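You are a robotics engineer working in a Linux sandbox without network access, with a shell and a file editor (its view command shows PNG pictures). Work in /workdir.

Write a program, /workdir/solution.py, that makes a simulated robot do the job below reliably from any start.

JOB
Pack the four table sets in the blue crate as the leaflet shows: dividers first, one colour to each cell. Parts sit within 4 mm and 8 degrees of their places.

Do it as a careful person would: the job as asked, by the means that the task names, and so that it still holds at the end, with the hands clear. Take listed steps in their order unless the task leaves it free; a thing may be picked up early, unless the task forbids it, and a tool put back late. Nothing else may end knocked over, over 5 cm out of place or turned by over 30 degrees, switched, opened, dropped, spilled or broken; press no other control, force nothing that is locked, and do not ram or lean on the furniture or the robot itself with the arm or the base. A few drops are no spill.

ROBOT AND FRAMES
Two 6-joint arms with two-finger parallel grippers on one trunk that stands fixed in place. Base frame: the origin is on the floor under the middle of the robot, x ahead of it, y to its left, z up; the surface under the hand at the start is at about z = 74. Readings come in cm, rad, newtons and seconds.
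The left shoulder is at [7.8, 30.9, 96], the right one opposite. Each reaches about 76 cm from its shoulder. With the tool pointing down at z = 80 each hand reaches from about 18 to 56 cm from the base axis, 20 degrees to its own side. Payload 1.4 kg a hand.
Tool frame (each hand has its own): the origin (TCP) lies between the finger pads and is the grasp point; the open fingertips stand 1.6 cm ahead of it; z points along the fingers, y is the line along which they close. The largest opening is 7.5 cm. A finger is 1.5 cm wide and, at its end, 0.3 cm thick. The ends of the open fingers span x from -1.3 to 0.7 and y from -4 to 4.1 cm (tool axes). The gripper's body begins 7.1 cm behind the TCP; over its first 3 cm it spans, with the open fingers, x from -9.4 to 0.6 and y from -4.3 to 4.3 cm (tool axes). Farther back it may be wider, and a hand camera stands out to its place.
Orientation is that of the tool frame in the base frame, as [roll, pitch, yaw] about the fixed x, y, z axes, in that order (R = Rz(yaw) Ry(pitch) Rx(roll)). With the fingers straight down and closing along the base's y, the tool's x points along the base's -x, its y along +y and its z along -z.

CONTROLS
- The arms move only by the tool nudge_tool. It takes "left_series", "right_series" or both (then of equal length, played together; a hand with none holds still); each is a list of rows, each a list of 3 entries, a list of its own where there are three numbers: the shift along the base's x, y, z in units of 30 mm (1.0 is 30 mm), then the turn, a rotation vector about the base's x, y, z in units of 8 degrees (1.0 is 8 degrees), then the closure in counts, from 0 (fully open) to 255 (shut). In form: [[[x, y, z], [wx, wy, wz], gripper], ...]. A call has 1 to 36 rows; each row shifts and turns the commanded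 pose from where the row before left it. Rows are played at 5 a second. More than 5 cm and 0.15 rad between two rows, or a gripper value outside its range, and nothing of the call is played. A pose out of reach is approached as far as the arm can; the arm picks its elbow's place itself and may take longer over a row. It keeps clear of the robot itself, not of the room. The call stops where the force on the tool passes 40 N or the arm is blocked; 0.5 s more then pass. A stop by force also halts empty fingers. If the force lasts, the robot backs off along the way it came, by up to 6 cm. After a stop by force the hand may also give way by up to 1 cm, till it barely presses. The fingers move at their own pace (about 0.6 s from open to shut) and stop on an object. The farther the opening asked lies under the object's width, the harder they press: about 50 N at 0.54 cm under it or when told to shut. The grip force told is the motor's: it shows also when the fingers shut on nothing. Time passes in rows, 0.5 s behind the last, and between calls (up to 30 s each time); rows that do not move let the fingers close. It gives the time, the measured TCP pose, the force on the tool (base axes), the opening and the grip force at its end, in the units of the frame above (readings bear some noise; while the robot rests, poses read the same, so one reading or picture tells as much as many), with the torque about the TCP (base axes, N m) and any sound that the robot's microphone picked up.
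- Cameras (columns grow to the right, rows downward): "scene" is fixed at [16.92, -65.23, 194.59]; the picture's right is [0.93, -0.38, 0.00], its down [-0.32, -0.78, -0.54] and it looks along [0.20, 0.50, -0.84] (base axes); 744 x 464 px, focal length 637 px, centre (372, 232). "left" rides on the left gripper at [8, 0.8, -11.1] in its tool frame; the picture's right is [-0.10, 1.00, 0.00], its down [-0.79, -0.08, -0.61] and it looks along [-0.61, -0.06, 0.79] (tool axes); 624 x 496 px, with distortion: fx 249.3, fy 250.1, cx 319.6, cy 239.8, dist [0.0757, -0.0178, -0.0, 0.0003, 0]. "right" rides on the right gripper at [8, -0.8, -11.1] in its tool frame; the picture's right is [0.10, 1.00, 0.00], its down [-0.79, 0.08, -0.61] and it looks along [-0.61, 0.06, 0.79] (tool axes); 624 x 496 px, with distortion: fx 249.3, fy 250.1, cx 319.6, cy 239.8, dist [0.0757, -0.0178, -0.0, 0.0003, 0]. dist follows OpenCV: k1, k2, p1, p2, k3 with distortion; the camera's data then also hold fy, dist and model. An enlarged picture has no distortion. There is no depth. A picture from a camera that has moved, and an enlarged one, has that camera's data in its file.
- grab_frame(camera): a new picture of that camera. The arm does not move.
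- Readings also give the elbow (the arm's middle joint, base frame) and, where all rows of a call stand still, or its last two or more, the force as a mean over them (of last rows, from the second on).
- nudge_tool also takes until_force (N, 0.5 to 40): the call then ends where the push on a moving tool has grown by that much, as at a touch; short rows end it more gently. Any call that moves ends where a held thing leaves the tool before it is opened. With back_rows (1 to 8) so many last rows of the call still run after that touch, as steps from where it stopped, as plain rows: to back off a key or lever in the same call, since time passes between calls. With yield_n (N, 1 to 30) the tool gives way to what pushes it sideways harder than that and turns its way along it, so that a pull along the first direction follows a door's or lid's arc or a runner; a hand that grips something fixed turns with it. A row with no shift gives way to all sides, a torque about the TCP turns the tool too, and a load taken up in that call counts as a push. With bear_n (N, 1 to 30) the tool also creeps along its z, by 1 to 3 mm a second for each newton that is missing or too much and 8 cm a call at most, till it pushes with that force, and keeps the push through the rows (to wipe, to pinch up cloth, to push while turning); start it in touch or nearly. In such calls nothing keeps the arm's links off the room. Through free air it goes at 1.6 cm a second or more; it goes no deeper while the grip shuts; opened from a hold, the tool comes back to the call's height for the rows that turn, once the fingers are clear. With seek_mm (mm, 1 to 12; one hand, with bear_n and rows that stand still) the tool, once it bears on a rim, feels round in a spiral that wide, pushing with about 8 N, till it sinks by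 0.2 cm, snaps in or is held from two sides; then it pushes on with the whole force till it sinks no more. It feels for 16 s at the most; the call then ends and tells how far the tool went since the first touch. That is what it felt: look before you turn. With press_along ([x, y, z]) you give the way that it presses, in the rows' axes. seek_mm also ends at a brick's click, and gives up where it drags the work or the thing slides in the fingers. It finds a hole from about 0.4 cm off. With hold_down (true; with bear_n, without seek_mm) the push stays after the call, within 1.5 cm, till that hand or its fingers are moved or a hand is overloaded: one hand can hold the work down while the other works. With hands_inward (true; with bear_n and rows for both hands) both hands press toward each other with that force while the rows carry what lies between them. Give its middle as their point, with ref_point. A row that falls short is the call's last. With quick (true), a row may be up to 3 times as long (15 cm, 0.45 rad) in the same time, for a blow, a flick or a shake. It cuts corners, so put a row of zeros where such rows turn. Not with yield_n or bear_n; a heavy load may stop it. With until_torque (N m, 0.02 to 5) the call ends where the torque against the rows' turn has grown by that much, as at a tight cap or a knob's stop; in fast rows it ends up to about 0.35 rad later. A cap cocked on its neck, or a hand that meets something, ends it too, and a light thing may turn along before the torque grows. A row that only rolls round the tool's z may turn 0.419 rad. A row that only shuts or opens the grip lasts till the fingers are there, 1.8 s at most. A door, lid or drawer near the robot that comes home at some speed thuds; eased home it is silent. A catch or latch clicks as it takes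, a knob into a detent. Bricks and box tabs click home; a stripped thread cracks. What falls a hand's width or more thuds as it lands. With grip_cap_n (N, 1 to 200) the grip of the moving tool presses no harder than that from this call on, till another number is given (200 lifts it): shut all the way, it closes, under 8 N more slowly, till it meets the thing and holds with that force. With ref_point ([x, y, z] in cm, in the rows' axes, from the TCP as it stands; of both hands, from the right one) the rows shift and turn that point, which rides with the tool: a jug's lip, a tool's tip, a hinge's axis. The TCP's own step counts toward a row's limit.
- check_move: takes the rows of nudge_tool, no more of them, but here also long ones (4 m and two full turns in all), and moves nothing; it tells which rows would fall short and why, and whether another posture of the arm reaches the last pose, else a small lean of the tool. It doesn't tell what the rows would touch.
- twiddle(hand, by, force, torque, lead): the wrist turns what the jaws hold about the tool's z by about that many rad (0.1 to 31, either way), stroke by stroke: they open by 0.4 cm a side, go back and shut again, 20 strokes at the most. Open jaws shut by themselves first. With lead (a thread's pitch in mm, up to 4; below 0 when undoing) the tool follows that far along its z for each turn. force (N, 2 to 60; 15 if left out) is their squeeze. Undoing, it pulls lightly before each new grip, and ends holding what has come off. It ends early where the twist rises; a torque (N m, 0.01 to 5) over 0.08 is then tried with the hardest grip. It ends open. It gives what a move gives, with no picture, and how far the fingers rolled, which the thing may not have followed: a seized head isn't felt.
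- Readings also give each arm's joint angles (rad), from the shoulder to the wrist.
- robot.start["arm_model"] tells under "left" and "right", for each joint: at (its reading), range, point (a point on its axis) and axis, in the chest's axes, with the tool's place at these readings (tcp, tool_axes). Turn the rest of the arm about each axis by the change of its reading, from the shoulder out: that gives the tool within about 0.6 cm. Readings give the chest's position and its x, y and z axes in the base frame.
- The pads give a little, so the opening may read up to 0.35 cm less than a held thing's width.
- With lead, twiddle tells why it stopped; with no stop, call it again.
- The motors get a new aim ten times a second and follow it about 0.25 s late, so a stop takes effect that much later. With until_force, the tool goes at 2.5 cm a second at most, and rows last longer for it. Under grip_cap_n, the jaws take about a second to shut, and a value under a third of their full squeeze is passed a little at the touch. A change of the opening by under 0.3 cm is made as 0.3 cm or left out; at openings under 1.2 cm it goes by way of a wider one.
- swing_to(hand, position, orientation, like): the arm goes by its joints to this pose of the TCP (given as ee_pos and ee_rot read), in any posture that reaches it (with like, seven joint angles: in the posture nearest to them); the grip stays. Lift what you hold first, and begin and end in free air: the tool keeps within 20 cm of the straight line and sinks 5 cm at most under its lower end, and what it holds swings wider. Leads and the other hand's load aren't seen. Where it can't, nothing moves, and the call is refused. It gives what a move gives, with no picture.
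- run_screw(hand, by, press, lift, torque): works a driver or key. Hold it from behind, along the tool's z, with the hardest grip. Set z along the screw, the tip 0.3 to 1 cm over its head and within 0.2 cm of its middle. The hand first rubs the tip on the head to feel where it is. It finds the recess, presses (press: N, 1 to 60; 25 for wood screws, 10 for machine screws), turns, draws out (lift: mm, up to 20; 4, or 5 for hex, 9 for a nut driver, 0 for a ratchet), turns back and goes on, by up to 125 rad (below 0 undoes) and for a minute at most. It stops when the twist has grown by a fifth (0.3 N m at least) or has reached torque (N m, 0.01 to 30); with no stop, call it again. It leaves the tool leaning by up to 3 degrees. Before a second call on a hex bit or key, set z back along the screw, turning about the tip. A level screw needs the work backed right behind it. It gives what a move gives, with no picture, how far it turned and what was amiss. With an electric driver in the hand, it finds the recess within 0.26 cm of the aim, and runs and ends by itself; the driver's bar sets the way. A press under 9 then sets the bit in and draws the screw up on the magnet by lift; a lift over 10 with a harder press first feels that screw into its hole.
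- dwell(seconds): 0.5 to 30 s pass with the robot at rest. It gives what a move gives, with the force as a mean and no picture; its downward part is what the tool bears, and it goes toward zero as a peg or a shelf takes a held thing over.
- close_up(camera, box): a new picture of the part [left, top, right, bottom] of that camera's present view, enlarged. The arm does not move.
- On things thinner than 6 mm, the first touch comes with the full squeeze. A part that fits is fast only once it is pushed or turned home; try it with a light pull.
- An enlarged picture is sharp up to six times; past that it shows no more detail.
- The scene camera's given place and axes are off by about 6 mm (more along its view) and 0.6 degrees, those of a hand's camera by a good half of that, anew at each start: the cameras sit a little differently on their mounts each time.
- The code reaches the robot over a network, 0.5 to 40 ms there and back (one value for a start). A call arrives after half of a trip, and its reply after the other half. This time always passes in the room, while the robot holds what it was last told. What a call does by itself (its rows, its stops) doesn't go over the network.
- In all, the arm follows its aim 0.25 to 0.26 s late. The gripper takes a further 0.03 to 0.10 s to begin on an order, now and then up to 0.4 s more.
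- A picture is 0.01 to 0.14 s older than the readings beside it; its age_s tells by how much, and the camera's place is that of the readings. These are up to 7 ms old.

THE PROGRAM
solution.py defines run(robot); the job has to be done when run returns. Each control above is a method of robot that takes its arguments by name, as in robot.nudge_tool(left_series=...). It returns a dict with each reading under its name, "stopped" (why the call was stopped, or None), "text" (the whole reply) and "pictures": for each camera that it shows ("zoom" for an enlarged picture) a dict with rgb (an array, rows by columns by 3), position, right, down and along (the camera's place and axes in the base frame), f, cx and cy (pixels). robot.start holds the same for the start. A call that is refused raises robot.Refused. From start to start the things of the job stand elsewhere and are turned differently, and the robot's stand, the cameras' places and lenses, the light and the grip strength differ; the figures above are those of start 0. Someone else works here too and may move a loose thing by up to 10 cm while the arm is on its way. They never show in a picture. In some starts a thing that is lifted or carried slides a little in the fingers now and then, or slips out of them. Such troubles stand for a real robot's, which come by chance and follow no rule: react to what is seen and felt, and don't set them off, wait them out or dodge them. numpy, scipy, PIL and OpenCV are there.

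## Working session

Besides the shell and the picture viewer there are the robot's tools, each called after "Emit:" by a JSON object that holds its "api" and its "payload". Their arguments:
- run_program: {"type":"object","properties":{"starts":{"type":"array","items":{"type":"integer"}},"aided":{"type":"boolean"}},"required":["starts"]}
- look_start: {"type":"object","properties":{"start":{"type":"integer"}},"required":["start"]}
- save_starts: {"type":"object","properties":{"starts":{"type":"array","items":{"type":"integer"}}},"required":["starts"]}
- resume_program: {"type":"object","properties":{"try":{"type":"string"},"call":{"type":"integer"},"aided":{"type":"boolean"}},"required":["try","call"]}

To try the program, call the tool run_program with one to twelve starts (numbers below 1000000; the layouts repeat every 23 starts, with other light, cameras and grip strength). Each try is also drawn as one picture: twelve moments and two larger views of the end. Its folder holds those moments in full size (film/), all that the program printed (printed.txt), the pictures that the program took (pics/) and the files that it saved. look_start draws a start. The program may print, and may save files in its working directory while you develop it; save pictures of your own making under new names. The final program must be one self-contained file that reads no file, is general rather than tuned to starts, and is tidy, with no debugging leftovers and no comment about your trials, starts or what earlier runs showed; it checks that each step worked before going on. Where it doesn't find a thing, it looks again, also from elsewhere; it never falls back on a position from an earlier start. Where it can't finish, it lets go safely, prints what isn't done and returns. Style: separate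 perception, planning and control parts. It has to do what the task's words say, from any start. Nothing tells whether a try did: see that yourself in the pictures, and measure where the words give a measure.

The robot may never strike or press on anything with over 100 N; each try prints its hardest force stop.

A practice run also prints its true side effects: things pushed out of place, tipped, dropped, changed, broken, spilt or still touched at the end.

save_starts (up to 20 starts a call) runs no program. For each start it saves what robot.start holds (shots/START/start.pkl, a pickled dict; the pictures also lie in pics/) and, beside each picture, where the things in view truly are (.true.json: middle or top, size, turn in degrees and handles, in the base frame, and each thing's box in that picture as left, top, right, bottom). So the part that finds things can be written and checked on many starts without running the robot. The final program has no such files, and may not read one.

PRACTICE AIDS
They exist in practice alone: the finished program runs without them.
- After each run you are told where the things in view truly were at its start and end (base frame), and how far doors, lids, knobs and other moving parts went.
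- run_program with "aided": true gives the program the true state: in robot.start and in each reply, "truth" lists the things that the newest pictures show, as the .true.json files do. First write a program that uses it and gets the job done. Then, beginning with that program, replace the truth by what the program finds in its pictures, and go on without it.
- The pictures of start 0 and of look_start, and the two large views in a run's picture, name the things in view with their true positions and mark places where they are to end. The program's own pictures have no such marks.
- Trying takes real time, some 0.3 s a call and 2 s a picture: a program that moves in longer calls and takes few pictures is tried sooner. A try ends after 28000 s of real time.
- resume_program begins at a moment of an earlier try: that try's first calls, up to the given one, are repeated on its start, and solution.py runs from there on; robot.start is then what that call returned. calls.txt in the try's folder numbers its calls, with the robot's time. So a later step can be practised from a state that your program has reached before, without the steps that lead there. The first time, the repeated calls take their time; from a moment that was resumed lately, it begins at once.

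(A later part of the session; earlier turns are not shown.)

View /workdir/dev/a.png

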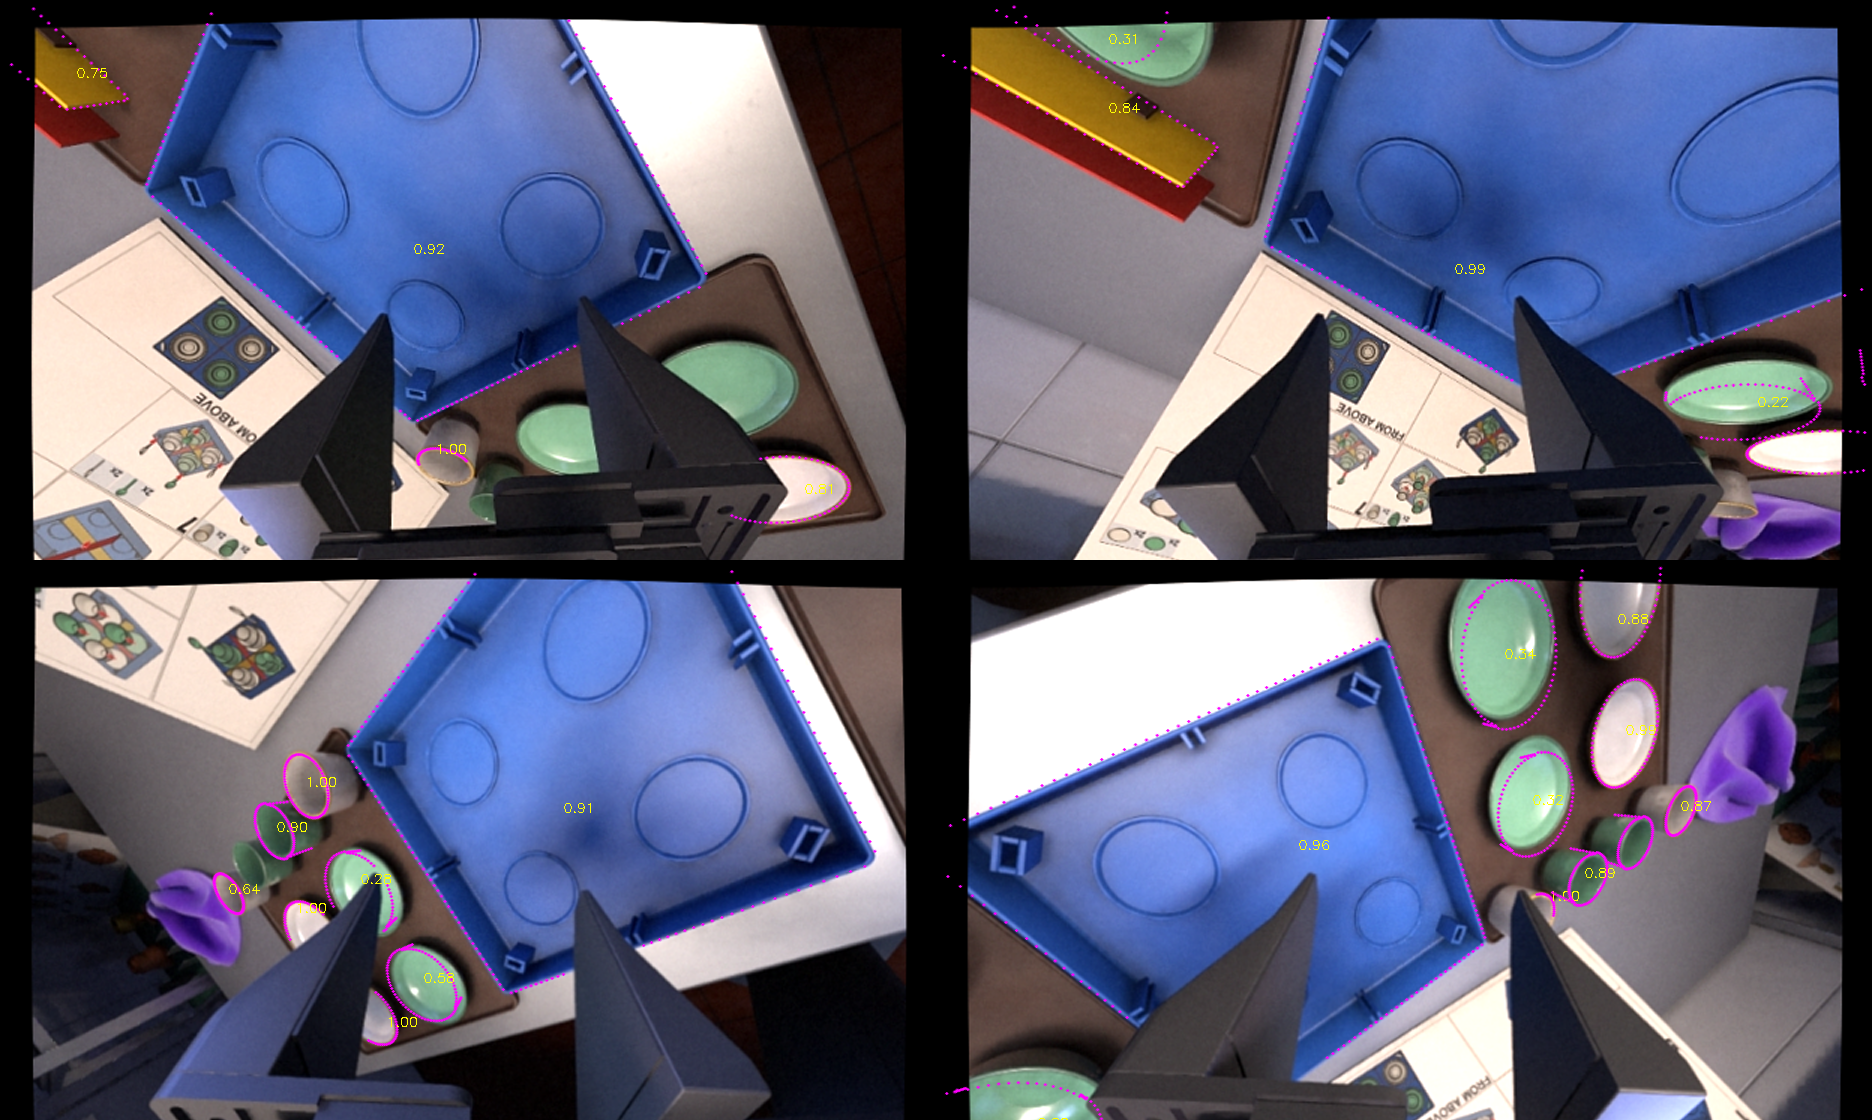

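```bash
cd /workdir; ls; wc -l src/*; cat src/a_base.py src/b_shapes.py
```

```text
dev
pics
runs
shots
solution.py
src
start0
  172 src/a_base.py
  207 src/b_shapes.py
  293 src/c_perception.py
  340 src/d_world.py
  220 src/e_planning.py
  137 src/f_control.py
  178 src/g_task.py
   91 src/z_dev.py
 1638 total
"""Pack four table sets into the blue crate as the leaflet shows.

GEOMETRY    poses, the arms' kinematics, and the shapes of the hand and of the parts
PERCEPTION  finds things in pictures, and tracks them together with the arms' own errors
PLANNING    chooses the arm, the grasp and free paths
CONTROL     drives the soft joints to true poses
TASK        the leaflet's steps, each one checked

Lengths are in cm and angles in rad. A pose is a 4 x 4 matrix. A twist is a small change of a pose in
its own axes: a shift, then a rotation vector.
"""
import itertools
import math
from collections import Counter, namedtuple

import cv2
import numpy as np
from scipy.ndimage import gaussian_filter1d, maximum_filter1d
from scipy.spatial import ConvexHull, KDTree
from scipy.spatial.transform import Rotation

# ======================================================================================================
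# GEOMETRY
# ======================================================================================================

DEG = math.pi / 180
X, Y, Z = np.eye(3)
TABLE_Z = 74.0
TRAY_Z = TABLE_Z + 0.4


def shift(x=0.0, y=0.0, z=0.0):
    pose = np.eye(4)
    pose[:3, 3] = x, y, z
    return pose


def turn(axis, angle):
    """A rotation about the axis named 'x', 'y' or 'z'."""
    i, j = {'x': (1, 2), 'y': (2, 0), 'z': (0, 1)}[axis]
    pose = np.eye(4)
    pose[i, i] = pose[j, j] = math.cos(angle)
    pose[j, i] = math.sin(angle)
    pose[i, j] = -pose[j, i]
    return pose


def inverse(pose):
    result = np.eye(4)
    result[:3, :3] = pose[:3, :3].T
    result[:3, 3] = -pose[:3, 3] @ pose[:3, :3]
    return result


def from_twist(twist):
    pose = shift(*twist[:3])
    pose[:3, :3] = cv2.Rodrigues(np.array(twist[3:], float))[0]
    return pose


def rotation_vector(matrix):
    skew = np.array([matrix[2, 1] - matrix[1, 2], matrix[0, 2] - matrix[2, 0], matrix[1, 0] - matrix[0, 1]]) / 2
    sine, cosine = math.sqrt(skew @ skew), (matrix[0, 0] + matrix[1, 1] + matrix[2, 2] - 1) / 2
    if cosine < -0.99:
        return Rotation.from_matrix(matrix[:3, :3]).as_rotvec()
    return skew * math.atan2(sine, cosine) / sine if sine > 1e-12 else skew


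def twist_between(start, end):
    change = inverse(start) @ end
    return np.concatenate([change[:3, 3], rotation_vector(change)])


def apply(pose, points):
    return np.asarray(points) @ pose[:3, :3].T + pose[:3, 3]


def moved(pose, vector):
    """The pose shifted by a vector that is given in the parent's axes."""
    return shift(*vector) @ pose


def unit(vectors):
    return vectors / (np.linalg.norm(vectors, axis=-1, keepdims=True) + 1e-12)


def ramp(value, zero, one):
    return np.clip((value - zero) / (one - zero), 0, 1)


def tilt_of(pose):
    return math.acos(min(1.0, max(-1.0, pose[2, 2])))


# ------------------------------------------------------------------------------------------------------
# Kinematics: base turn, shoulder, elbow, wrist pitch, wrist yaw, roll
# ------------------------------------------------------------------------------------------------------

HANDS = ('left', 'right')
SIDE = {'left': 1, 'right': -1}
JOINT_LOW = np.array([-2.48, -1.43, 0.36, -1.43, 0.14, -1.95])
JOINT_HIGH = np.array([2.91, 1.95, 2.95, 1.43, 3.0, 1.95])
SHOULDER_OFFSET, UPPER_ARM, FOREARM, WRIST_LINK = 2.0, 26.4, (24.5, 0.0, 6.0), 7.4
WRIST_TO_TOOL = turn('y', math.pi / 2) @ shift(4.4, 0, 16.63)
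TOOL_TO_WRIST = inverse(WRIST_TO_TOOL)


def arm_base(hand):
    return np.array([6.0, 30.0 * SIDE[hand], 96.0])


def link_frames(hand, q):
    """The poses of the upper arm, the forearm, the wrist link and the tool."""
    side = SIDE[hand]
    upper = shift(*arm_base(hand)) @ turn('z', -side * q[0]) @ shift(SHOULDER_OFFSET) @ turn('y', q[1])
    fore = upper @ shift(z=UPPER_ARM) @ turn('y', q[2] - math.pi / 2)
    wrist = fore @ shift(*FOREARM) @ turn('y', q[3])
    flange = wrist @ shift(WRIST_LINK) @ turn('z', side * (q[4] - math.pi / 2)) @ turn('x', -side * q[5])
    return upper, fore, wrist, flange @ WRIST_TO_TOOL


def tool_at(hand, q):
    return link_frames(hand, q)[3]


def joints_for(hand, tool):
    """The joint angles that give a tool pose, whatever their limits; None if it is too far away."""
    side = SIDE[hand]
    flange = tool @ TOOL_TO_WRIST
    centre = flange[:3, 3] - arm_base(hand)
    azimuth = math.atan2(centre[1], centre[0])
    in_plane = turn('z', -azimuth) @ flange
    yaw = math.asin(min(1.0, max(-1.0, in_plane[1, 0])))
    pitch = math.atan2(-in_plane[2, 0], in_plane[0, 0])
    out = math.hypot(centre[0], centre[1]) - SHOULDER_OFFSET - WRIST_LINK * math.cos(pitch)
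    up = centre[2] + WRIST_LINK * math.sin(pitch)
    forearm = math.hypot(*FOREARM)
    cosine = (out ** 2 + up ** 2 - UPPER_ARM ** 2 - forearm ** 2) / (2 * UPPER_ARM * forearm)
    if abs(cosine) > 1:
        return None
    bend = math.acos(cosine)
    shoulder = math.atan2(out, up) - math.atan2(forearm * math.sin(bend), UPPER_ARM + forearm * cosine)
    elbow = bend + math.atan2(FOREARM[2], FOREARM[0])
    roll = turn('z', -yaw) @ turn('y', -pitch) @ in_plane
    return np.array([-side * azimuth, shoulder, elbow, pitch - shoulder - elbow + math.pi / 2,
                     math.pi / 2 + side * yaw, -side * math.atan2(roll[2, 1], roll[1, 1])])


def joint_room(q):
    """How far the joints are from their nearest limit; negative beyond it or out of reach."""
    return -1.0 if q is None else min((q - JOINT_LOW).min(), (JOINT_HIGH - q).min())


def gravity_torques(hand, q):
    """The torque (N m) that the arm's own weight puts on each joint."""
    upper, fore, wrist, tool = link_frames(hand, q)
    pivots = [upper[:3, 3], fore[:3, 3], wrist[:3, 3], apply(wrist, WRIST_LINK * X)]
    axes = [upper[:3, 1]] * 3 + [SIDE[hand] * wrist[:3, 2]]
    centres = np.array([(pivots[0] + pivots[1]) / 2, (pivots[1] + pivots[2]) / 2, pivots[3],
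                        pivots[3] + 6.4 * tool[:3, 2]])
    weights = 0.0981 * np.array([1.47, 0.98, 0.47, 1.1])
    torques = np.zeros(6)
    for i, (pivot, axis) in enumerate(zip(pivots, axes)):
        lever = weights[i:] @ (centres[i:] - pivot)
        torques[i + 1] = lever[0] * axis[1] - lever[1] * axis[0]
    return torques


def tool_jacobian(hand, q):
    """The tool's twist for a turn of each joint."""
    tool = tool_at(hand, q)
    return np.column_stack([twist_between(tool, tool_at(hand, q + 1e-5 * step)) / 1e-5 for step in np.eye(6)])


# ------------------------------------------------------------------------------------------------------
# Shapes. The origin of a thing is the middle of its foot, with z up.
# ------------------------------------------------------------------------------------------------------

# What an edge looks like: the end of the thing's colour, a thin rim, or a step into shade.
BORDER, BEAD, SHADE = range(3)
BEAD_RADIUS = 0.15

# Points on visible edges, each with the outward normal of the plane through the edge and the eye.
Outline = namedtuple('Outline', 'points normals looks')


def joined(outlines):
    return Outline(*(np.concatenate(column) for column in zip(*outlines)))


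def box(x, y, z):
    return np.array(list(itertools.product(x, y, z)), float)


def circle(count):
    angles = np.arange(count) * 2 * math.pi / count
    return np.stack([np.cos(angles), np.sin(angles), np.zeros(count)], axis=1)


def behind(points, triangles, slack):
    """Which points lie more than slack behind a triangle, as seen from the origin."""
    first, second, third = triangles.transpose(1, 0, 2)
    duals = np.stack([np.cross(second, third), np.cross(third, first), np.cross(first, second)])
    volumes = (duals[0] * first).sum(axis=1)
    weights = (duals / np.where(abs(volumes) < 1e-9, np.inf, volumes)[:, None]) @ points.T
    distances = np.linalg.norm(points, axis=1)
    return ((weights > 0).all(axis=0) & (weights.sum(axis=0) * (distances - slack) > distances)).any(axis=0)


class Solid:
    """A convex body."""

    def __init__(self, points):
        hull = ConvexHull(points)
        self.corners = points[hull.vertices]
        self.low, self.high = points.min(axis=0), points.max(axis=0)
        self.planes = np.unique(hull.equations.round(5), axis=0)
        self.triangles = points[hull.simplices]
        normals = hull.equations[:, :3]
        self.creases = [(points[np.delete(hull.simplices[face], k)], normals[[face, other]])
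                        for (face, k), other in np.ndenumerate(hull.neighbors)
                        if face < other and normals[face] @ normals[other] < 0.9999]

    def crease_points(self, spacing):
        """Points along the edges, with the edge's direction and the normals of its two faces."""
        for (start, end), faces in self.creases:
            count = math.ceil(np.linalg.norm(end - start) / spacing)
            for i in range(count):
                yield start + (end - start) * (i + 0.5) / count, unit(end - start), faces

    def distance(self, points, limit):
        """The distance to the nearest point, up to a limit; negative if a point is inside."""
        near = points[((points > self.low - limit) & (points < self.high + limit)).all(axis=1)]
        return (near @ self.planes[:, :3].T + self.planes[:, 3]).max(axis=1).min(initial=limit)


class Shape:
    """A union of convex bodies."""

    def __init__(self, pieces):
        self.solids = [Solid(piece) for piece in pieces]
        self.corners = np.concatenate([solid.corners for solid in self.solids])
        self.triangles = np.concatenate([solid.triangles for solid in self.solids])
        creases = [entry for solid in self.solids for entry in solid.crease_points(0.45)]
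        self.edge_points, self.edge_directions, self.edge_faces = (np.array(column) for column in zip(*creases))
        points = np.concatenate([self.corners, self.edge_points])
        self.cloud = points[np.unique((points / 0.3).round(), axis=0, return_index=True)[1]]
        self.middle = (self.corners.min(axis=0) + self.corners.max(axis=0)) / 2
        self.radius = np.linalg.norm(self.corners - self.middle, axis=1).max()

    def outline(self, eye):
        rays = self.edge_points - eye
        facing = np.einsum('nfi,ni->nf', self.edge_faces, rays)
        rim = facing[:, 0] * facing[:, 1] < 0
        rim &= abs((unit(rays) * self.edge_directions).sum(axis=1)) < 0.97
        normals = unit(np.cross(self.edge_directions[rim], rays[rim]))
        normals *= np.sign((normals * self.edge_faces[rim].sum(axis=1)).sum(axis=1))[:, None]
        free = ~behind(rays[rim] + 0.05 * normals, self.triangles - eye, -1e3)
        return Outline(self.edge_points[rim][free], normals[free], np.full(free.sum(), BORDER))

    def surface_points(self, count):
        """Points spread evenly over the surface."""
        random = np.random.default_rng(0)
        sides = self.triangles[:, 1:] - self.triangles[:, :1]
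        areas = np.cumsum(np.linalg.norm(np.cross(sides[:, 0], sides[:, 1]), axis=1))
        chosen = self.triangles[np.searchsorted(areas, (np.arange(count) + 0.5) / count * areas[-1])]
        return np.einsum('nk,nki->ni', random.dirichlet([2, 2, 2], count), chosen)


class Vessel(Shape):
    """A dish, bowl or cup: a turned wall, given as (radius, height) pairs, under a beaded rim."""

    def __init__(self, wall, rim):
        self.wall = np.array(wall, float)
        self.rim_radius, self.rim_z = rim
        profile = wall[:-1] + [(self.rim_radius + BEAD_RADIUS, self.rim_z + BEAD_RADIUS / 2)]
        super().__init__([np.concatenate([radius * circle(28) + z * Z for radius, z in profile])])

    def rim_points(self, count):
        return self.rim_radius * circle(count) + self.rim_z * Z

    def outline(self, eye):
        return joined([self.rim_outline(eye, False), self.wall_outline(eye)])

    def rim_outline(self, eye, painted):
        """The bead; unless it is painted, its outer side stands for it where no wall shows beyond."""
        radial, points = circle(72), self.rim_points(72)
        normals = unit(np.cross(points - eye, np.cross(Z, radial))) * np.sign(eye[2] - self.rim_z)
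        widening, rise = unit(self.wall[-1] - self.wall[-2])
        border = (unit(eye - points) * (rise * radial - widening * Z)).sum(axis=1) < (-2 if painted else 0.03)
        return Outline(points + BEAD_RADIUS * normals * border[:, None], normals, np.where(border, BORDER, BEAD))

    def wall_outline(self, eye):
        """The two flanks of the upper wall."""
        widening, rise = unit(self.wall[-1] - self.wall[-2])
        radii, heights = np.linspace(self.wall[-2], self.wall[-1], 10)[1:-1].T
        cosine = (radii[0] + widening / rise * (eye[2] - heights[0])) / math.hypot(eye[0], eye[1])
        points, normals = [], []
        for sign in (-1, 1) if abs(cosine) < 0.8 else ():
            radial = turn('z', math.atan2(eye[1], eye[0]) + sign * math.acos(cosine))[:3, 0]
            points += [radius * radial + z * Z for radius, z in zip(radii, heights)]
            normals += [rise * radial - widening * Z] * len(radii)
        return Outline(np.reshape(points, (-1, 3)), np.reshape(normals, (-1, 3)), np.full(len(points), BORDER))


class Crate(Shape):
    """The crate, with a slot in the middle of each wall and a pocket in each corner."""
    HALF, HEIGHT, FLOOR, CELL, POCKET, POCKET_TOP = 13.1, 4.6, 0.4, 6.475, 11.05, 3.4

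    def __init__(self):
        wall = box((self.HALF - 0.3, self.HALF), (-self.HALF, self.HALF), (0, self.HEIGHT))
        slot = box((12.0, 12.8), (-0.5, 0.5), (0, self.HEIGHT))
        pocket = apply(shift(self.POCKET, self.POCKET) @ turn('z', 45 * DEG),
                       box((-0.6, 0.6), (-0.95, 0.95), (0, self.POCKET_TOP)))
        floor = box((-self.HALF, self.HALF), (-self.HALF, self.HALF), (0, self.FLOOR))
        super().__init__([floor] + [apply(turn('z', quarter * 90 * DEG), piece)
                                    for quarter in range(4) for piece in (wall, slot, pocket)])

    def outline(self, eye):
        """The outer side of the walls' rounded tops."""
        rounding, sides = 0.12, []
        for outward in circle(4):
            along = np.cross(Z, outward)
            points = ((self.HALF - rounding) * outward + (self.HEIGHT - rounding) * Z
                      + np.linspace(-12.5, 12.5, 44)[:, None] * along)
            normals = unit(np.cross(points - eye, along))
            if eye @ outward > self.HALF + 0.06 * eye[2]:
                sides.append(Outline(points + rounding * (0.87 * outward + 0.5 * Z), normals, np.full(44, SHADE)))
            else:
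                sides.append(Outline(points + rounding * normals, normals, np.full(44, BORDER)))
        return joined(sides)


def divider_shape(bridge):
    """A strip along x; bridge is the range of heights that its notch leaves standing."""
    sides = (-0.15, 0.15)
    return Shape([box((-12.7, -0.21), sides, (0, 4.2)), box((0.21, 12.7), sides, (0, 4.2)),
                  box((-0.21, 0.21), sides, bridge)])


def spoon_shape():
    """A spoon that stands on its handle, with its hollow toward -x."""
    ring = np.roll(circle(20), 1, axis=1)
    head = np.concatenate([ring * (0, width, length) + (depth, 0, 10.2)
                           for depth, width, length in ((-0.2, 1.9, 2.4), (0.0, 1.9, 2.4), (0.9, 1.1, 1.3))])
    neck = np.concatenate([box((-0.2, 0.2), (-0.55, 0.55), (7.0,)), box((-0.2, 0.2), (-0.78, 0.78), (8.0,))])
    return Shape([box((-0.2, 0.2), (-0.55, 0.55), (0, 7.0)), neck, head])


CRATE = Crate()
DIVIDERS = {'yellow': divider_shape((0, 2.1)), 'red': divider_shape((2.1, 4.2))}
SHAPES = {'crate': CRATE, 'spoon': spoon_shape(),
          'dish': Vessel([(3.0, 0), (4.5, 1.2), (5.12, 2.2)], (5.05, 2.25)),
          'bowl': Vessel([(2.1, 0), (3.4, 1.2), (4.05, 2.4), (4.42, 4.5)], (4.35, 4.55)),
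          'cup': Vessel([(1.55, 0), (2.3, 0.9), (2.6, 1.8), (2.8, 5.4)], (2.75, 5.45))}

# A finger's sections from its tip back: z, the x of its slanted side, and the y of its inner and outer face.
FINGER_SECTIONS = ((1.51, -0.58, 0.03, 0.26), (0.0, -1.91, 0.03, 0.54), (-1.2, -2.97, 0.1, 0.77),
                   (-2.65, -4.3, 0.19, 1.38), (-4.35, -6.8, 0.27, 2.09), (-5.1, -9.4, 0.3, 2.4),
                   (-6.1, -9.4, 0.3, 2.45))
FINGER_FRONT, FULL_GAP = 0.49, 7.5


def finger_shape(sign, sections, margin=0.0):
    """The finger on one side of the tool's y, with the jaws shut."""
    slices = [box((back - margin, FINGER_FRONT + margin), (sign * (inner - margin), sign * (outer + margin)),
                  (z + margin,)) for z, back, inner, outer in sections]
    return Shape([np.concatenate(pair) for pair in zip(slices, slices[1:])])


FINGERS = {sign: finger_shape(sign, FINGER_SECTIONS) for sign in (-1, 1)}
FINGER_COVERS = {sign: finger_shape(sign, FINGER_SECTIONS, 0.15) for sign in (-1, 1)}
PALM = Shape([box((-9.6, 0.8), (-4.5, 4.5), (-8.8, -6.1)), box((-7.4, -1.4), (-3, 3), (-19.5, -8.8))])
HAND_CAMERA = {hand: Shape([box((7.2, 10.6), (0.9 * side - 1.4, 0.9 * side + 1.4), (-13.9, -10.5)),
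                            box((-1.4, 7.2), (-0.5 * side, 1.3 * side), (-14.5, -11.7))])
               for hand, side in SIDE.items()}
ARM_LINKS = (Shape([box((-4.5, 4.5), (-5, 5), (-4, UPPER_ARM + 4.5))]),
             Shape([np.concatenate([box((-4, 5), (-4.5, 4.5), (-4, 9.5)), box((28,), (-3.5, 3.5), (2.5, 9.5))])]),
             Shape([np.concatenate([box((-3,), (-3.5, 3.5), (-3, 5)), box((4, 11), (-3.5, 3.5), (-3.5, 10))])]))
```

```bash
cd /workdir; cat src/c_perception.py
```

```text
# ======================================================================================================
# PERCEPTION
# ======================================================================================================

RANDOM = np.random.default_rng(1)
PROFILE_STEP = 0.5


def colour_share(rgb, colour):
    """How surely pixels have a colour, from 0 to 1."""
    red, green, blue = np.moveaxis(rgb + 10, -1, 0)
    if colour == 'green':
        return np.minimum(ramp(red / green, 0.93, 0.84), ramp(blue / green, 1.15, 1.04))
    if colour == 'blue':
        return np.minimum.reduce([ramp(red / blue, 0.72, 0.6), ramp(red / green, 0.9, 0.82),
                                  ramp(green / blue, 0.9, 0.8)])
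    if colour == 'yellow':
        return np.minimum.reduce([ramp(blue / green, 0.7, 0.55), ramp(green / red, 0.58, 0.68),
                                  ramp(green / red, 1.1, 1.0)])
    if colour == 'red':
        return np.minimum(ramp(green / red, 0.6, 0.48), ramp(blue / red, 0.7, 0.55))
    grey = np.minimum.reduce([ramp(red / green, 1.24, 1.14), ramp(red / green, 0.8, 0.88),
                              ramp(blue / green, 0.7, 0.8)])
    if colour == 'white':
        return np.minimum.reduce([grey, ramp(blue / green, 1.45, 1.3), ramp(green, 35, 55)])
    return ramp(green, 130, 100)


def brightness(rgb):
    return rgb.mean(axis=-1) + 25


def ochre(rgb):
    return (rgb[..., 1] - rgb[..., 2]) / brightness(rgb)


class View:
    """A picture without distortion, with its camera's name and pose, and the arms' triangles in its axes."""

    def __init__(self, camera, picture, pose, robot):
        self.camera, self.pose, self.robot = camera, pose, robot
        self.rgb = np.asarray(picture['rgb'], np.float32)
        self.focal = picture['f']
        self.centre = np.array([picture['cx'], picture['cy']], float)
        self.size = np.array(self.rgb.shape[1::-1])

    def project(self, points):
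        return points[..., :2] / np.maximum(points[..., 2:], 0.5) * self.focal + self.centre

    def rays(self, pixels):
        return np.column_stack([(pixels - self.centre) / self.focal, np.ones(len(pixels))])

    def contains(self, points, margin=4):
        pixels = self.project(points)
        return (points[..., 2] > 2) & ((pixels > margin) & (pixels < self.size - 1 - margin)).all(axis=-1)

    @staticmethod
    def sample(image, pixels):
        pixels = np.clip(pixels, -1e4, 1e4).astype(np.float32)
        return cv2.remap(image, pixels, None, cv2.INTER_LINEAR, borderMode=cv2.BORDER_REPLICATE)

    def mask_of(self, triangles):
        """The pixels that triangles cover."""
        mask = np.zeros(self.rgb.shape[:2], np.uint8)
        for triangle in self.project(triangles[(triangles[..., 2] > 0.5).all(axis=1)]):
            cv2.fillConvexPoly(mask, triangle.round().astype(np.int32), 1)
        return cv2.dilate(mask, np.ones((3, 3), np.uint8)) > 0

    def likeness(self, thing, distance):
        """For each pixel, how well it could show the thing's telling colour."""
        smooth = cv2.GaussianBlur(self.rgb, (0, 0), 0.7)
        if thing.colour != 'white':
            return colour_share(smooth, thing.colour)

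        def disc(width):
            return cv2.getStructuringElement(cv2.MORPH_ELLIPSE, (int(width * self.focal / distance) + 2 | 1,) * 2)

        if thing.painted:
            ridges = ramp(cv2.morphologyEx(ochre(smooth), cv2.MORPH_TOPHAT, disc(0.9)), 0.04, 0.1)
            return cv2.dilate(ridges * ramp(smooth[..., 0] - smooth[..., 1], 0, 8), disc(0.3))
        light = np.log(brightness(smooth))
        return colour_share(smooth, 'white') * ramp(cv2.morphologyEx(light, cv2.MORPH_TOPHAT, disc(6)), 0.05, 0.25)


# ------------------------------------------------------------------------------------------------------
# Fitting an outline to the edges in a picture
# ------------------------------------------------------------------------------------------------------

def edge_profiles(view, colour, pixels, across, looks, scale, offsets):
    """Looks along each point's normal. Gives, per offset, how well an edge there fits, and its exact offset."""
    places = pixels[:, None] + offsets[:, None] * across[:, None]
    along = (across[:, ::-1] * (-1.2, 1.2))[:, None]
    rgb = sum(view.sample(view.rgb, places + k * along) for k in (-1, 0, 1)) / 3
    slope = gaussian_filter1d(rgb, 1.4, axis=1, order=1) / PROFILE_STEP / brightness(rgb)[..., None]
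    contrast = np.linalg.norm(slope, axis=2)
    share = colour_share(gaussian_filter1d(rgb, 1.0, axis=1), colour)

    def beside(values, distance):
        steps = np.rint(np.reshape(distance, (-1, 1)) / PROFILE_STEP).astype(int)
        return np.take_along_axis(values, np.clip(np.arange(len(offsets)) + steps, 0, len(offsets) - 1), axis=1)

    inside, outside, radius = beside(share, -2), beside(share, 2.5), BEAD_RADIUS * scale
    strength = contrast.copy()
    match = inside * (1 - (0.45 if colour in ('green', 'white', 'dark') else 1.0) * outside)
    shade, bead = looks == SHADE, looks == BEAD
    strength[shade] = np.maximum(-slope.sum(axis=2) / 1.7, 0)[shade]
    match[shade] = np.maximum(inside, outside)[shade]
    if bead.any() and colour == 'white':
        tint = gaussian_filter1d(ochre(rgb), 1.0, axis=1)
        core = sum(beside(tint, k * radius) for k in np.linspace(-1, 1, 7)) / 7
        flanks = beside(tint, -radius - 2), beside(tint, radius + 2)
        strength[bead] = np.maximum(core - sum(flanks) / 2, 0)[bead]
        match[bead] = ramp(core - np.maximum(*flanks), 0.01, 0.06)[bead]
    elif bead.any():
        strength[bead] = np.sqrt(beside(contrast, -radius) * beside(contrast, radius))[bead]
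        match[bead] = 0.8 * beside(share, -radius - 2)[bead]

    before, after = beside(strength, -PROFILE_STEP), beside(strength, PROFILE_STEP)
    peaks = (strength > before) & (strength > after)
    exact = offsets + PROFILE_STEP * peaks * (after - before) / np.maximum(4 * strength - 2 * (before + after), 1e-9)
    return peaks * match * strength / (strength + 0.04), exact


def vote(evidence, offsets, jacobian, spread, tolerance):
    """The twist, among random ones, that puts the most outline points near fitting edges."""
    root, best = np.linalg.cholesky(spread), np.zeros((1, 6))
    for width in (1.2, 0.5, 0.25):
        reach = max(1.0, tolerance * width) / PROFILE_STEP
        near = gaussian_filter1d(maximum_filter1d(evidence, int(2 * reach) | 1, axis=1), reach / 2, axis=1)
        trials = np.concatenate([best, np.resize(best, (500, 6)) + width * RANDOM.standard_normal((500, 6))])
        places = np.rint((trials @ root.T @ jacobian.T - offsets[0]) / PROFILE_STEP).astype(int)
        scores = near[np.arange(len(near)), np.clip(places, 0, len(offsets) - 1)].mean(axis=1)
        best = trials[np.argsort(0.004 * (trials ** 2).sum(axis=1) - scores)[:10]]
    return root @ best[0]


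# A fitted pose in the camera's axes. The edges alone ask for the twist that solves information @ twist = pull.
# Of count visible points the share quality lies on edges; surprise is the squared deviation from the expected pose.
Sighting = namedtuple('Sighting', 'pose information pull quality count surprise')


def visible_outline(view, thing, pose, blockers):
    outline = thing.outline(inverse(pose)[:3, 3])
    points = apply(pose, outline.points)
    shown = view.contains(points)
    shown[shown] = ~behind(points[shown], blockers, 0.25)
    return Outline(*(column[shown] for column in outline))


def fit_outline(view, thing, expected, spread, blockers, start=None):
    """Fits a thing's pose near the expected one, whose twist has the covariance spread. None if too little shows."""
    prior = np.zeros((7, 7))
    prior[:6, :6], prior[6, 6] = np.linalg.inv(spread), 1.0
    pose, doubt = (expected, spread) if start is None else (start, spread / 9)
    for step in range(5):
        points, normals, looks = visible_outline(view, thing, pose, blockers)
        if len(points) < 14:
            return None
        seen, across = apply(pose, points), normals @ pose[:2, :3].T
        scale = view.focal / (seen[:, 2] * np.linalg.norm(across, axis=1))
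        jacobian = scale[:, None] * np.column_stack([normals, np.cross(points, normals)])
        noise = np.hypot(0.5, 0.025 * scale) * np.where((looks == BEAD) & (not thing.painted), 2, 1)
        deviation = np.minimum(np.sqrt(((jacobian @ doubt) * jacobian).sum(axis=1) + 2 * noise ** 2), 16)
        reach = math.ceil(3 * deviation.max() + BEAD_RADIUS * scale.max() + 4)
        offsets = np.arange(-reach, reach + 0.1, PROFILE_STEP)
        evidence, exact = edge_profiles(view, thing.colour, view.project(seen), unit(across), looks, scale, offsets)
        if step < 2 and np.median(deviation / noise) > 2.5:
            pose = pose @ from_twist(vote(evidence, offsets, jacobian, doubt, np.median(deviation) / 2))
            rough = jacobian / np.median(deviation)
            doubt = np.linalg.inv(np.linalg.inv(doubt) + 25 * rough.T @ rough / len(points))
            continue

        weighed = evidence * np.exp(-0.5 * (offsets / (1.5 * deviation[:, None])) ** 2)
        chosen = np.arange(len(points)), weighed.argmax(axis=1)
        found, fitting = exact[chosen], ramp(evidence[chosen], 0.12, 0.35)
        # The seventh unknown lets the whole outline seem a little too wide or too narrow.
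        design = np.column_stack([jacobian, np.hypot(0.25, 0.02 * scale)])
        so_far, change = np.append(twist_between(expected, pose), 0), np.zeros(7)
        for width in (deviation, (deviation + noise) / 2, noise, noise):
            weights = fitting / noise ** 2 / (1 + ((found - design @ change) / (2 * width)) ** 2) ** 2
            normal, pull = design.T * weights @ design, design.T @ (weights * found)
            change = np.linalg.solve(normal + prior, pull - prior @ so_far)
        quality = np.mean(fitting * (abs(found - design @ change) < 2.5 * noise))
        information = normal[:6, :6] - np.outer(normal[:6, 6], normal[:6, 6]) / (normal[6, 6] + 1)
        pull = pull[:6] - normal[:6, 6] * pull[6] / (normal[6, 6] + 1) - information @ change[:6]
        pose, doubt = pose @ from_twist(change[:6]), np.linalg.inv(prior[:6, :6] + information / 30)
        if step and abs(design[:, :6] @ change[:6]).max() < 0.3:
            break
    twist = twist_between(expected, pose)
    return Sighting(pose, information, pull, quality, len(points), twist @ prior[:6, :6] @ twist)


# ------------------------------------------------------------------------------------------------------
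# Searching a picture for a thing by its colour
# ------------------------------------------------------------------------------------------------------

def poses_from_twists(twists):
    poses = np.tile(np.eye(4), (len(twists), 1, 1))
    poses[:, :3, :3], poses[:, :3, 3] = Rotation.from_rotvec(twists[:, 3:]).as_matrix(), twists[:, :3]
    return poses


class ColourSearch:
    """Rates poses in the camera's axes: the thing's colour should fill its outline and end there."""

    def __init__(self, view, thing, distance, hidden):
        self.view, self.shape = view, thing.shape
        self.probes = self.shape.rim_points(28) if thing.painted else self.shape.surface_points(48)
        self.corners = self.shape.corners[ConvexHull(self.shape.corners).vertices]
        likeness = view.likeness(thing, distance)
        self.pixels = np.argwhere((likeness > 0.6) & ~hidden)[:, ::-1]
        self.map = cv2.GaussianBlur(np.where(hidden, 0.4, likeness).astype(np.float32), (0, 0), 1.0)
        self.map[[0, -1]] = self.map[:, [0, -1]] = 0.4

    def scores(self, poses):
        axes, origins = poses[:, :3, :3], poses[:, None, :3, 3]
        rays = unit(axes @ self.shape.middle + origins[:, 0])
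        sideways = unit(np.cross(rays[:, None], circle(14)))
        extremes = self.corners[(sideways @ axes @ self.corners.T).argmax(axis=2)]
        outside = extremes @ axes.transpose(0, 2, 1) + origins + 0.7 * sideways
        inside = self.probes @ axes.transpose(0, 2, 1) + origins
        filled, spilt = (self.view.sample(self.map, self.view.project(points)).mean(axis=1)
                         for points in (inside, outside))
        return filled - 0.6 * spilt

    def climb(self, poses, spread, rounds=6):
        """Improves each pose by ever smaller random twists. Gives the poses and their scores, the best first."""
        root, rows = np.linalg.cholesky(spread), np.arange(len(poses))
        for step in range(rounds):
            twists = 0.7 ** step * RANDOM.standard_normal((60, 6)) @ root.T
            twists[0] = 0
            trials = poses[:, None] @ poses_from_twists(twists)
            scores = self.scores(trials.reshape(-1, 4, 4)).reshape(len(poses), -1)
            poses = trials[rows, scores.argmax(axis=1)]
        order = np.argsort(-scores.max(axis=1))
        return poses[order], scores.max(axis=1)[order]

    def near(self, expected, spread):
        """The best pose within the spread about an expected one."""
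        poses = expected @ poses_from_twists(RANDOM.multivariate_normal(np.zeros(6), spread, 1000))
        return self.climb(poses[np.argsort(-self.scores(poses))[:10]], spread / 4)[0][0]

    def resting(self, camera, rest, yaws):
        """Likely poses of the thing on a level surface; rest is its pose there but for x, y and yaw."""
        if len(self.pixels) < 20:
            return []
        count = 4000
        rays = self.view.rays(RANDOM.choice(self.pixels, count)) @ camera[:3, :3].T
        poses = poses_from_twists(np.outer(RANDOM.uniform(*yaws, count), (0, 0, 0, 0, 0, 1))) @ rest
        probes = np.einsum('nij,nj->ni', poses[:, :3, :3], RANDOM.choice(self.probes, count)) + poses[:, :3, 3]
        depths = (probes[:, 2] - camera[2, 3]) / np.minimum(rays[:, 2], -0.05)
        poses[:, :2, 3] += (camera[:3, 3] + depths[:, None] * rays - probes)[:, :2]
        poses = inverse(camera) @ poses[on_table(poses[:, :3, 3]) & (unit(rays)[:, 2] < -0.4)]
        if not len(poses):
            return []
        poses = apart(poses[np.argsort(-self.scores(poses))], 1.5, 12)
        spread = resting_spread(rest, 0.15 * self.shape.radius, min(0.12, (yaws[1] - yaws[0]) / 8))
        poses, scores = self.climb(poses, spread, 8)
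        return apart(poses[scores > 0.5], 3.0, 5)


def on_table(points):
    return (points[..., 0] > 15) & (points[..., 0] < 75) & (abs(points[..., 1]) < 90)


def apart(poses, distance, count):
    """The first poses that keep a distance from each other."""
    chosen = []
    while len(poses) and len(chosen) < count:
        chosen.append(poses[0])
        poses = poses[np.linalg.norm(poses[:, :3, 3] - poses[0, :3, 3], axis=1) > distance]
    return np.array(chosen)


def spread_of(shifts, turns, about=np.eye(4)):
    """The covariance of a twist, from the deviations along and about the axes of the frame `about`."""
    root = adjoint(about) * np.concatenate([np.broadcast_to(shifts, 3), np.broadcast_to(turns, 3)])
    return root @ root.T + 1e-10 * np.eye(6)


def resting_spread(pose, slide, spin, rise=0.02, tip=0.002):
    """The spread of a thing that rests on a level surface."""
    return spread_of((slide, slide, rise), (tip, tip, spin), inverse(moved(pose, -pose[:3, 3])))


def adjoint(pose):
    """Turns a twist of a frame into the twist of its parent that moves the frame alike."""
    matrix = np.zeros((6, 6))
    matrix[:3, :3] = matrix[3:, 3:] = pose[:3, :3]
    matrix[:3, 3:] = np.cross(pose[:3, 3], pose[:3, :3].T).T
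    return matrix
```

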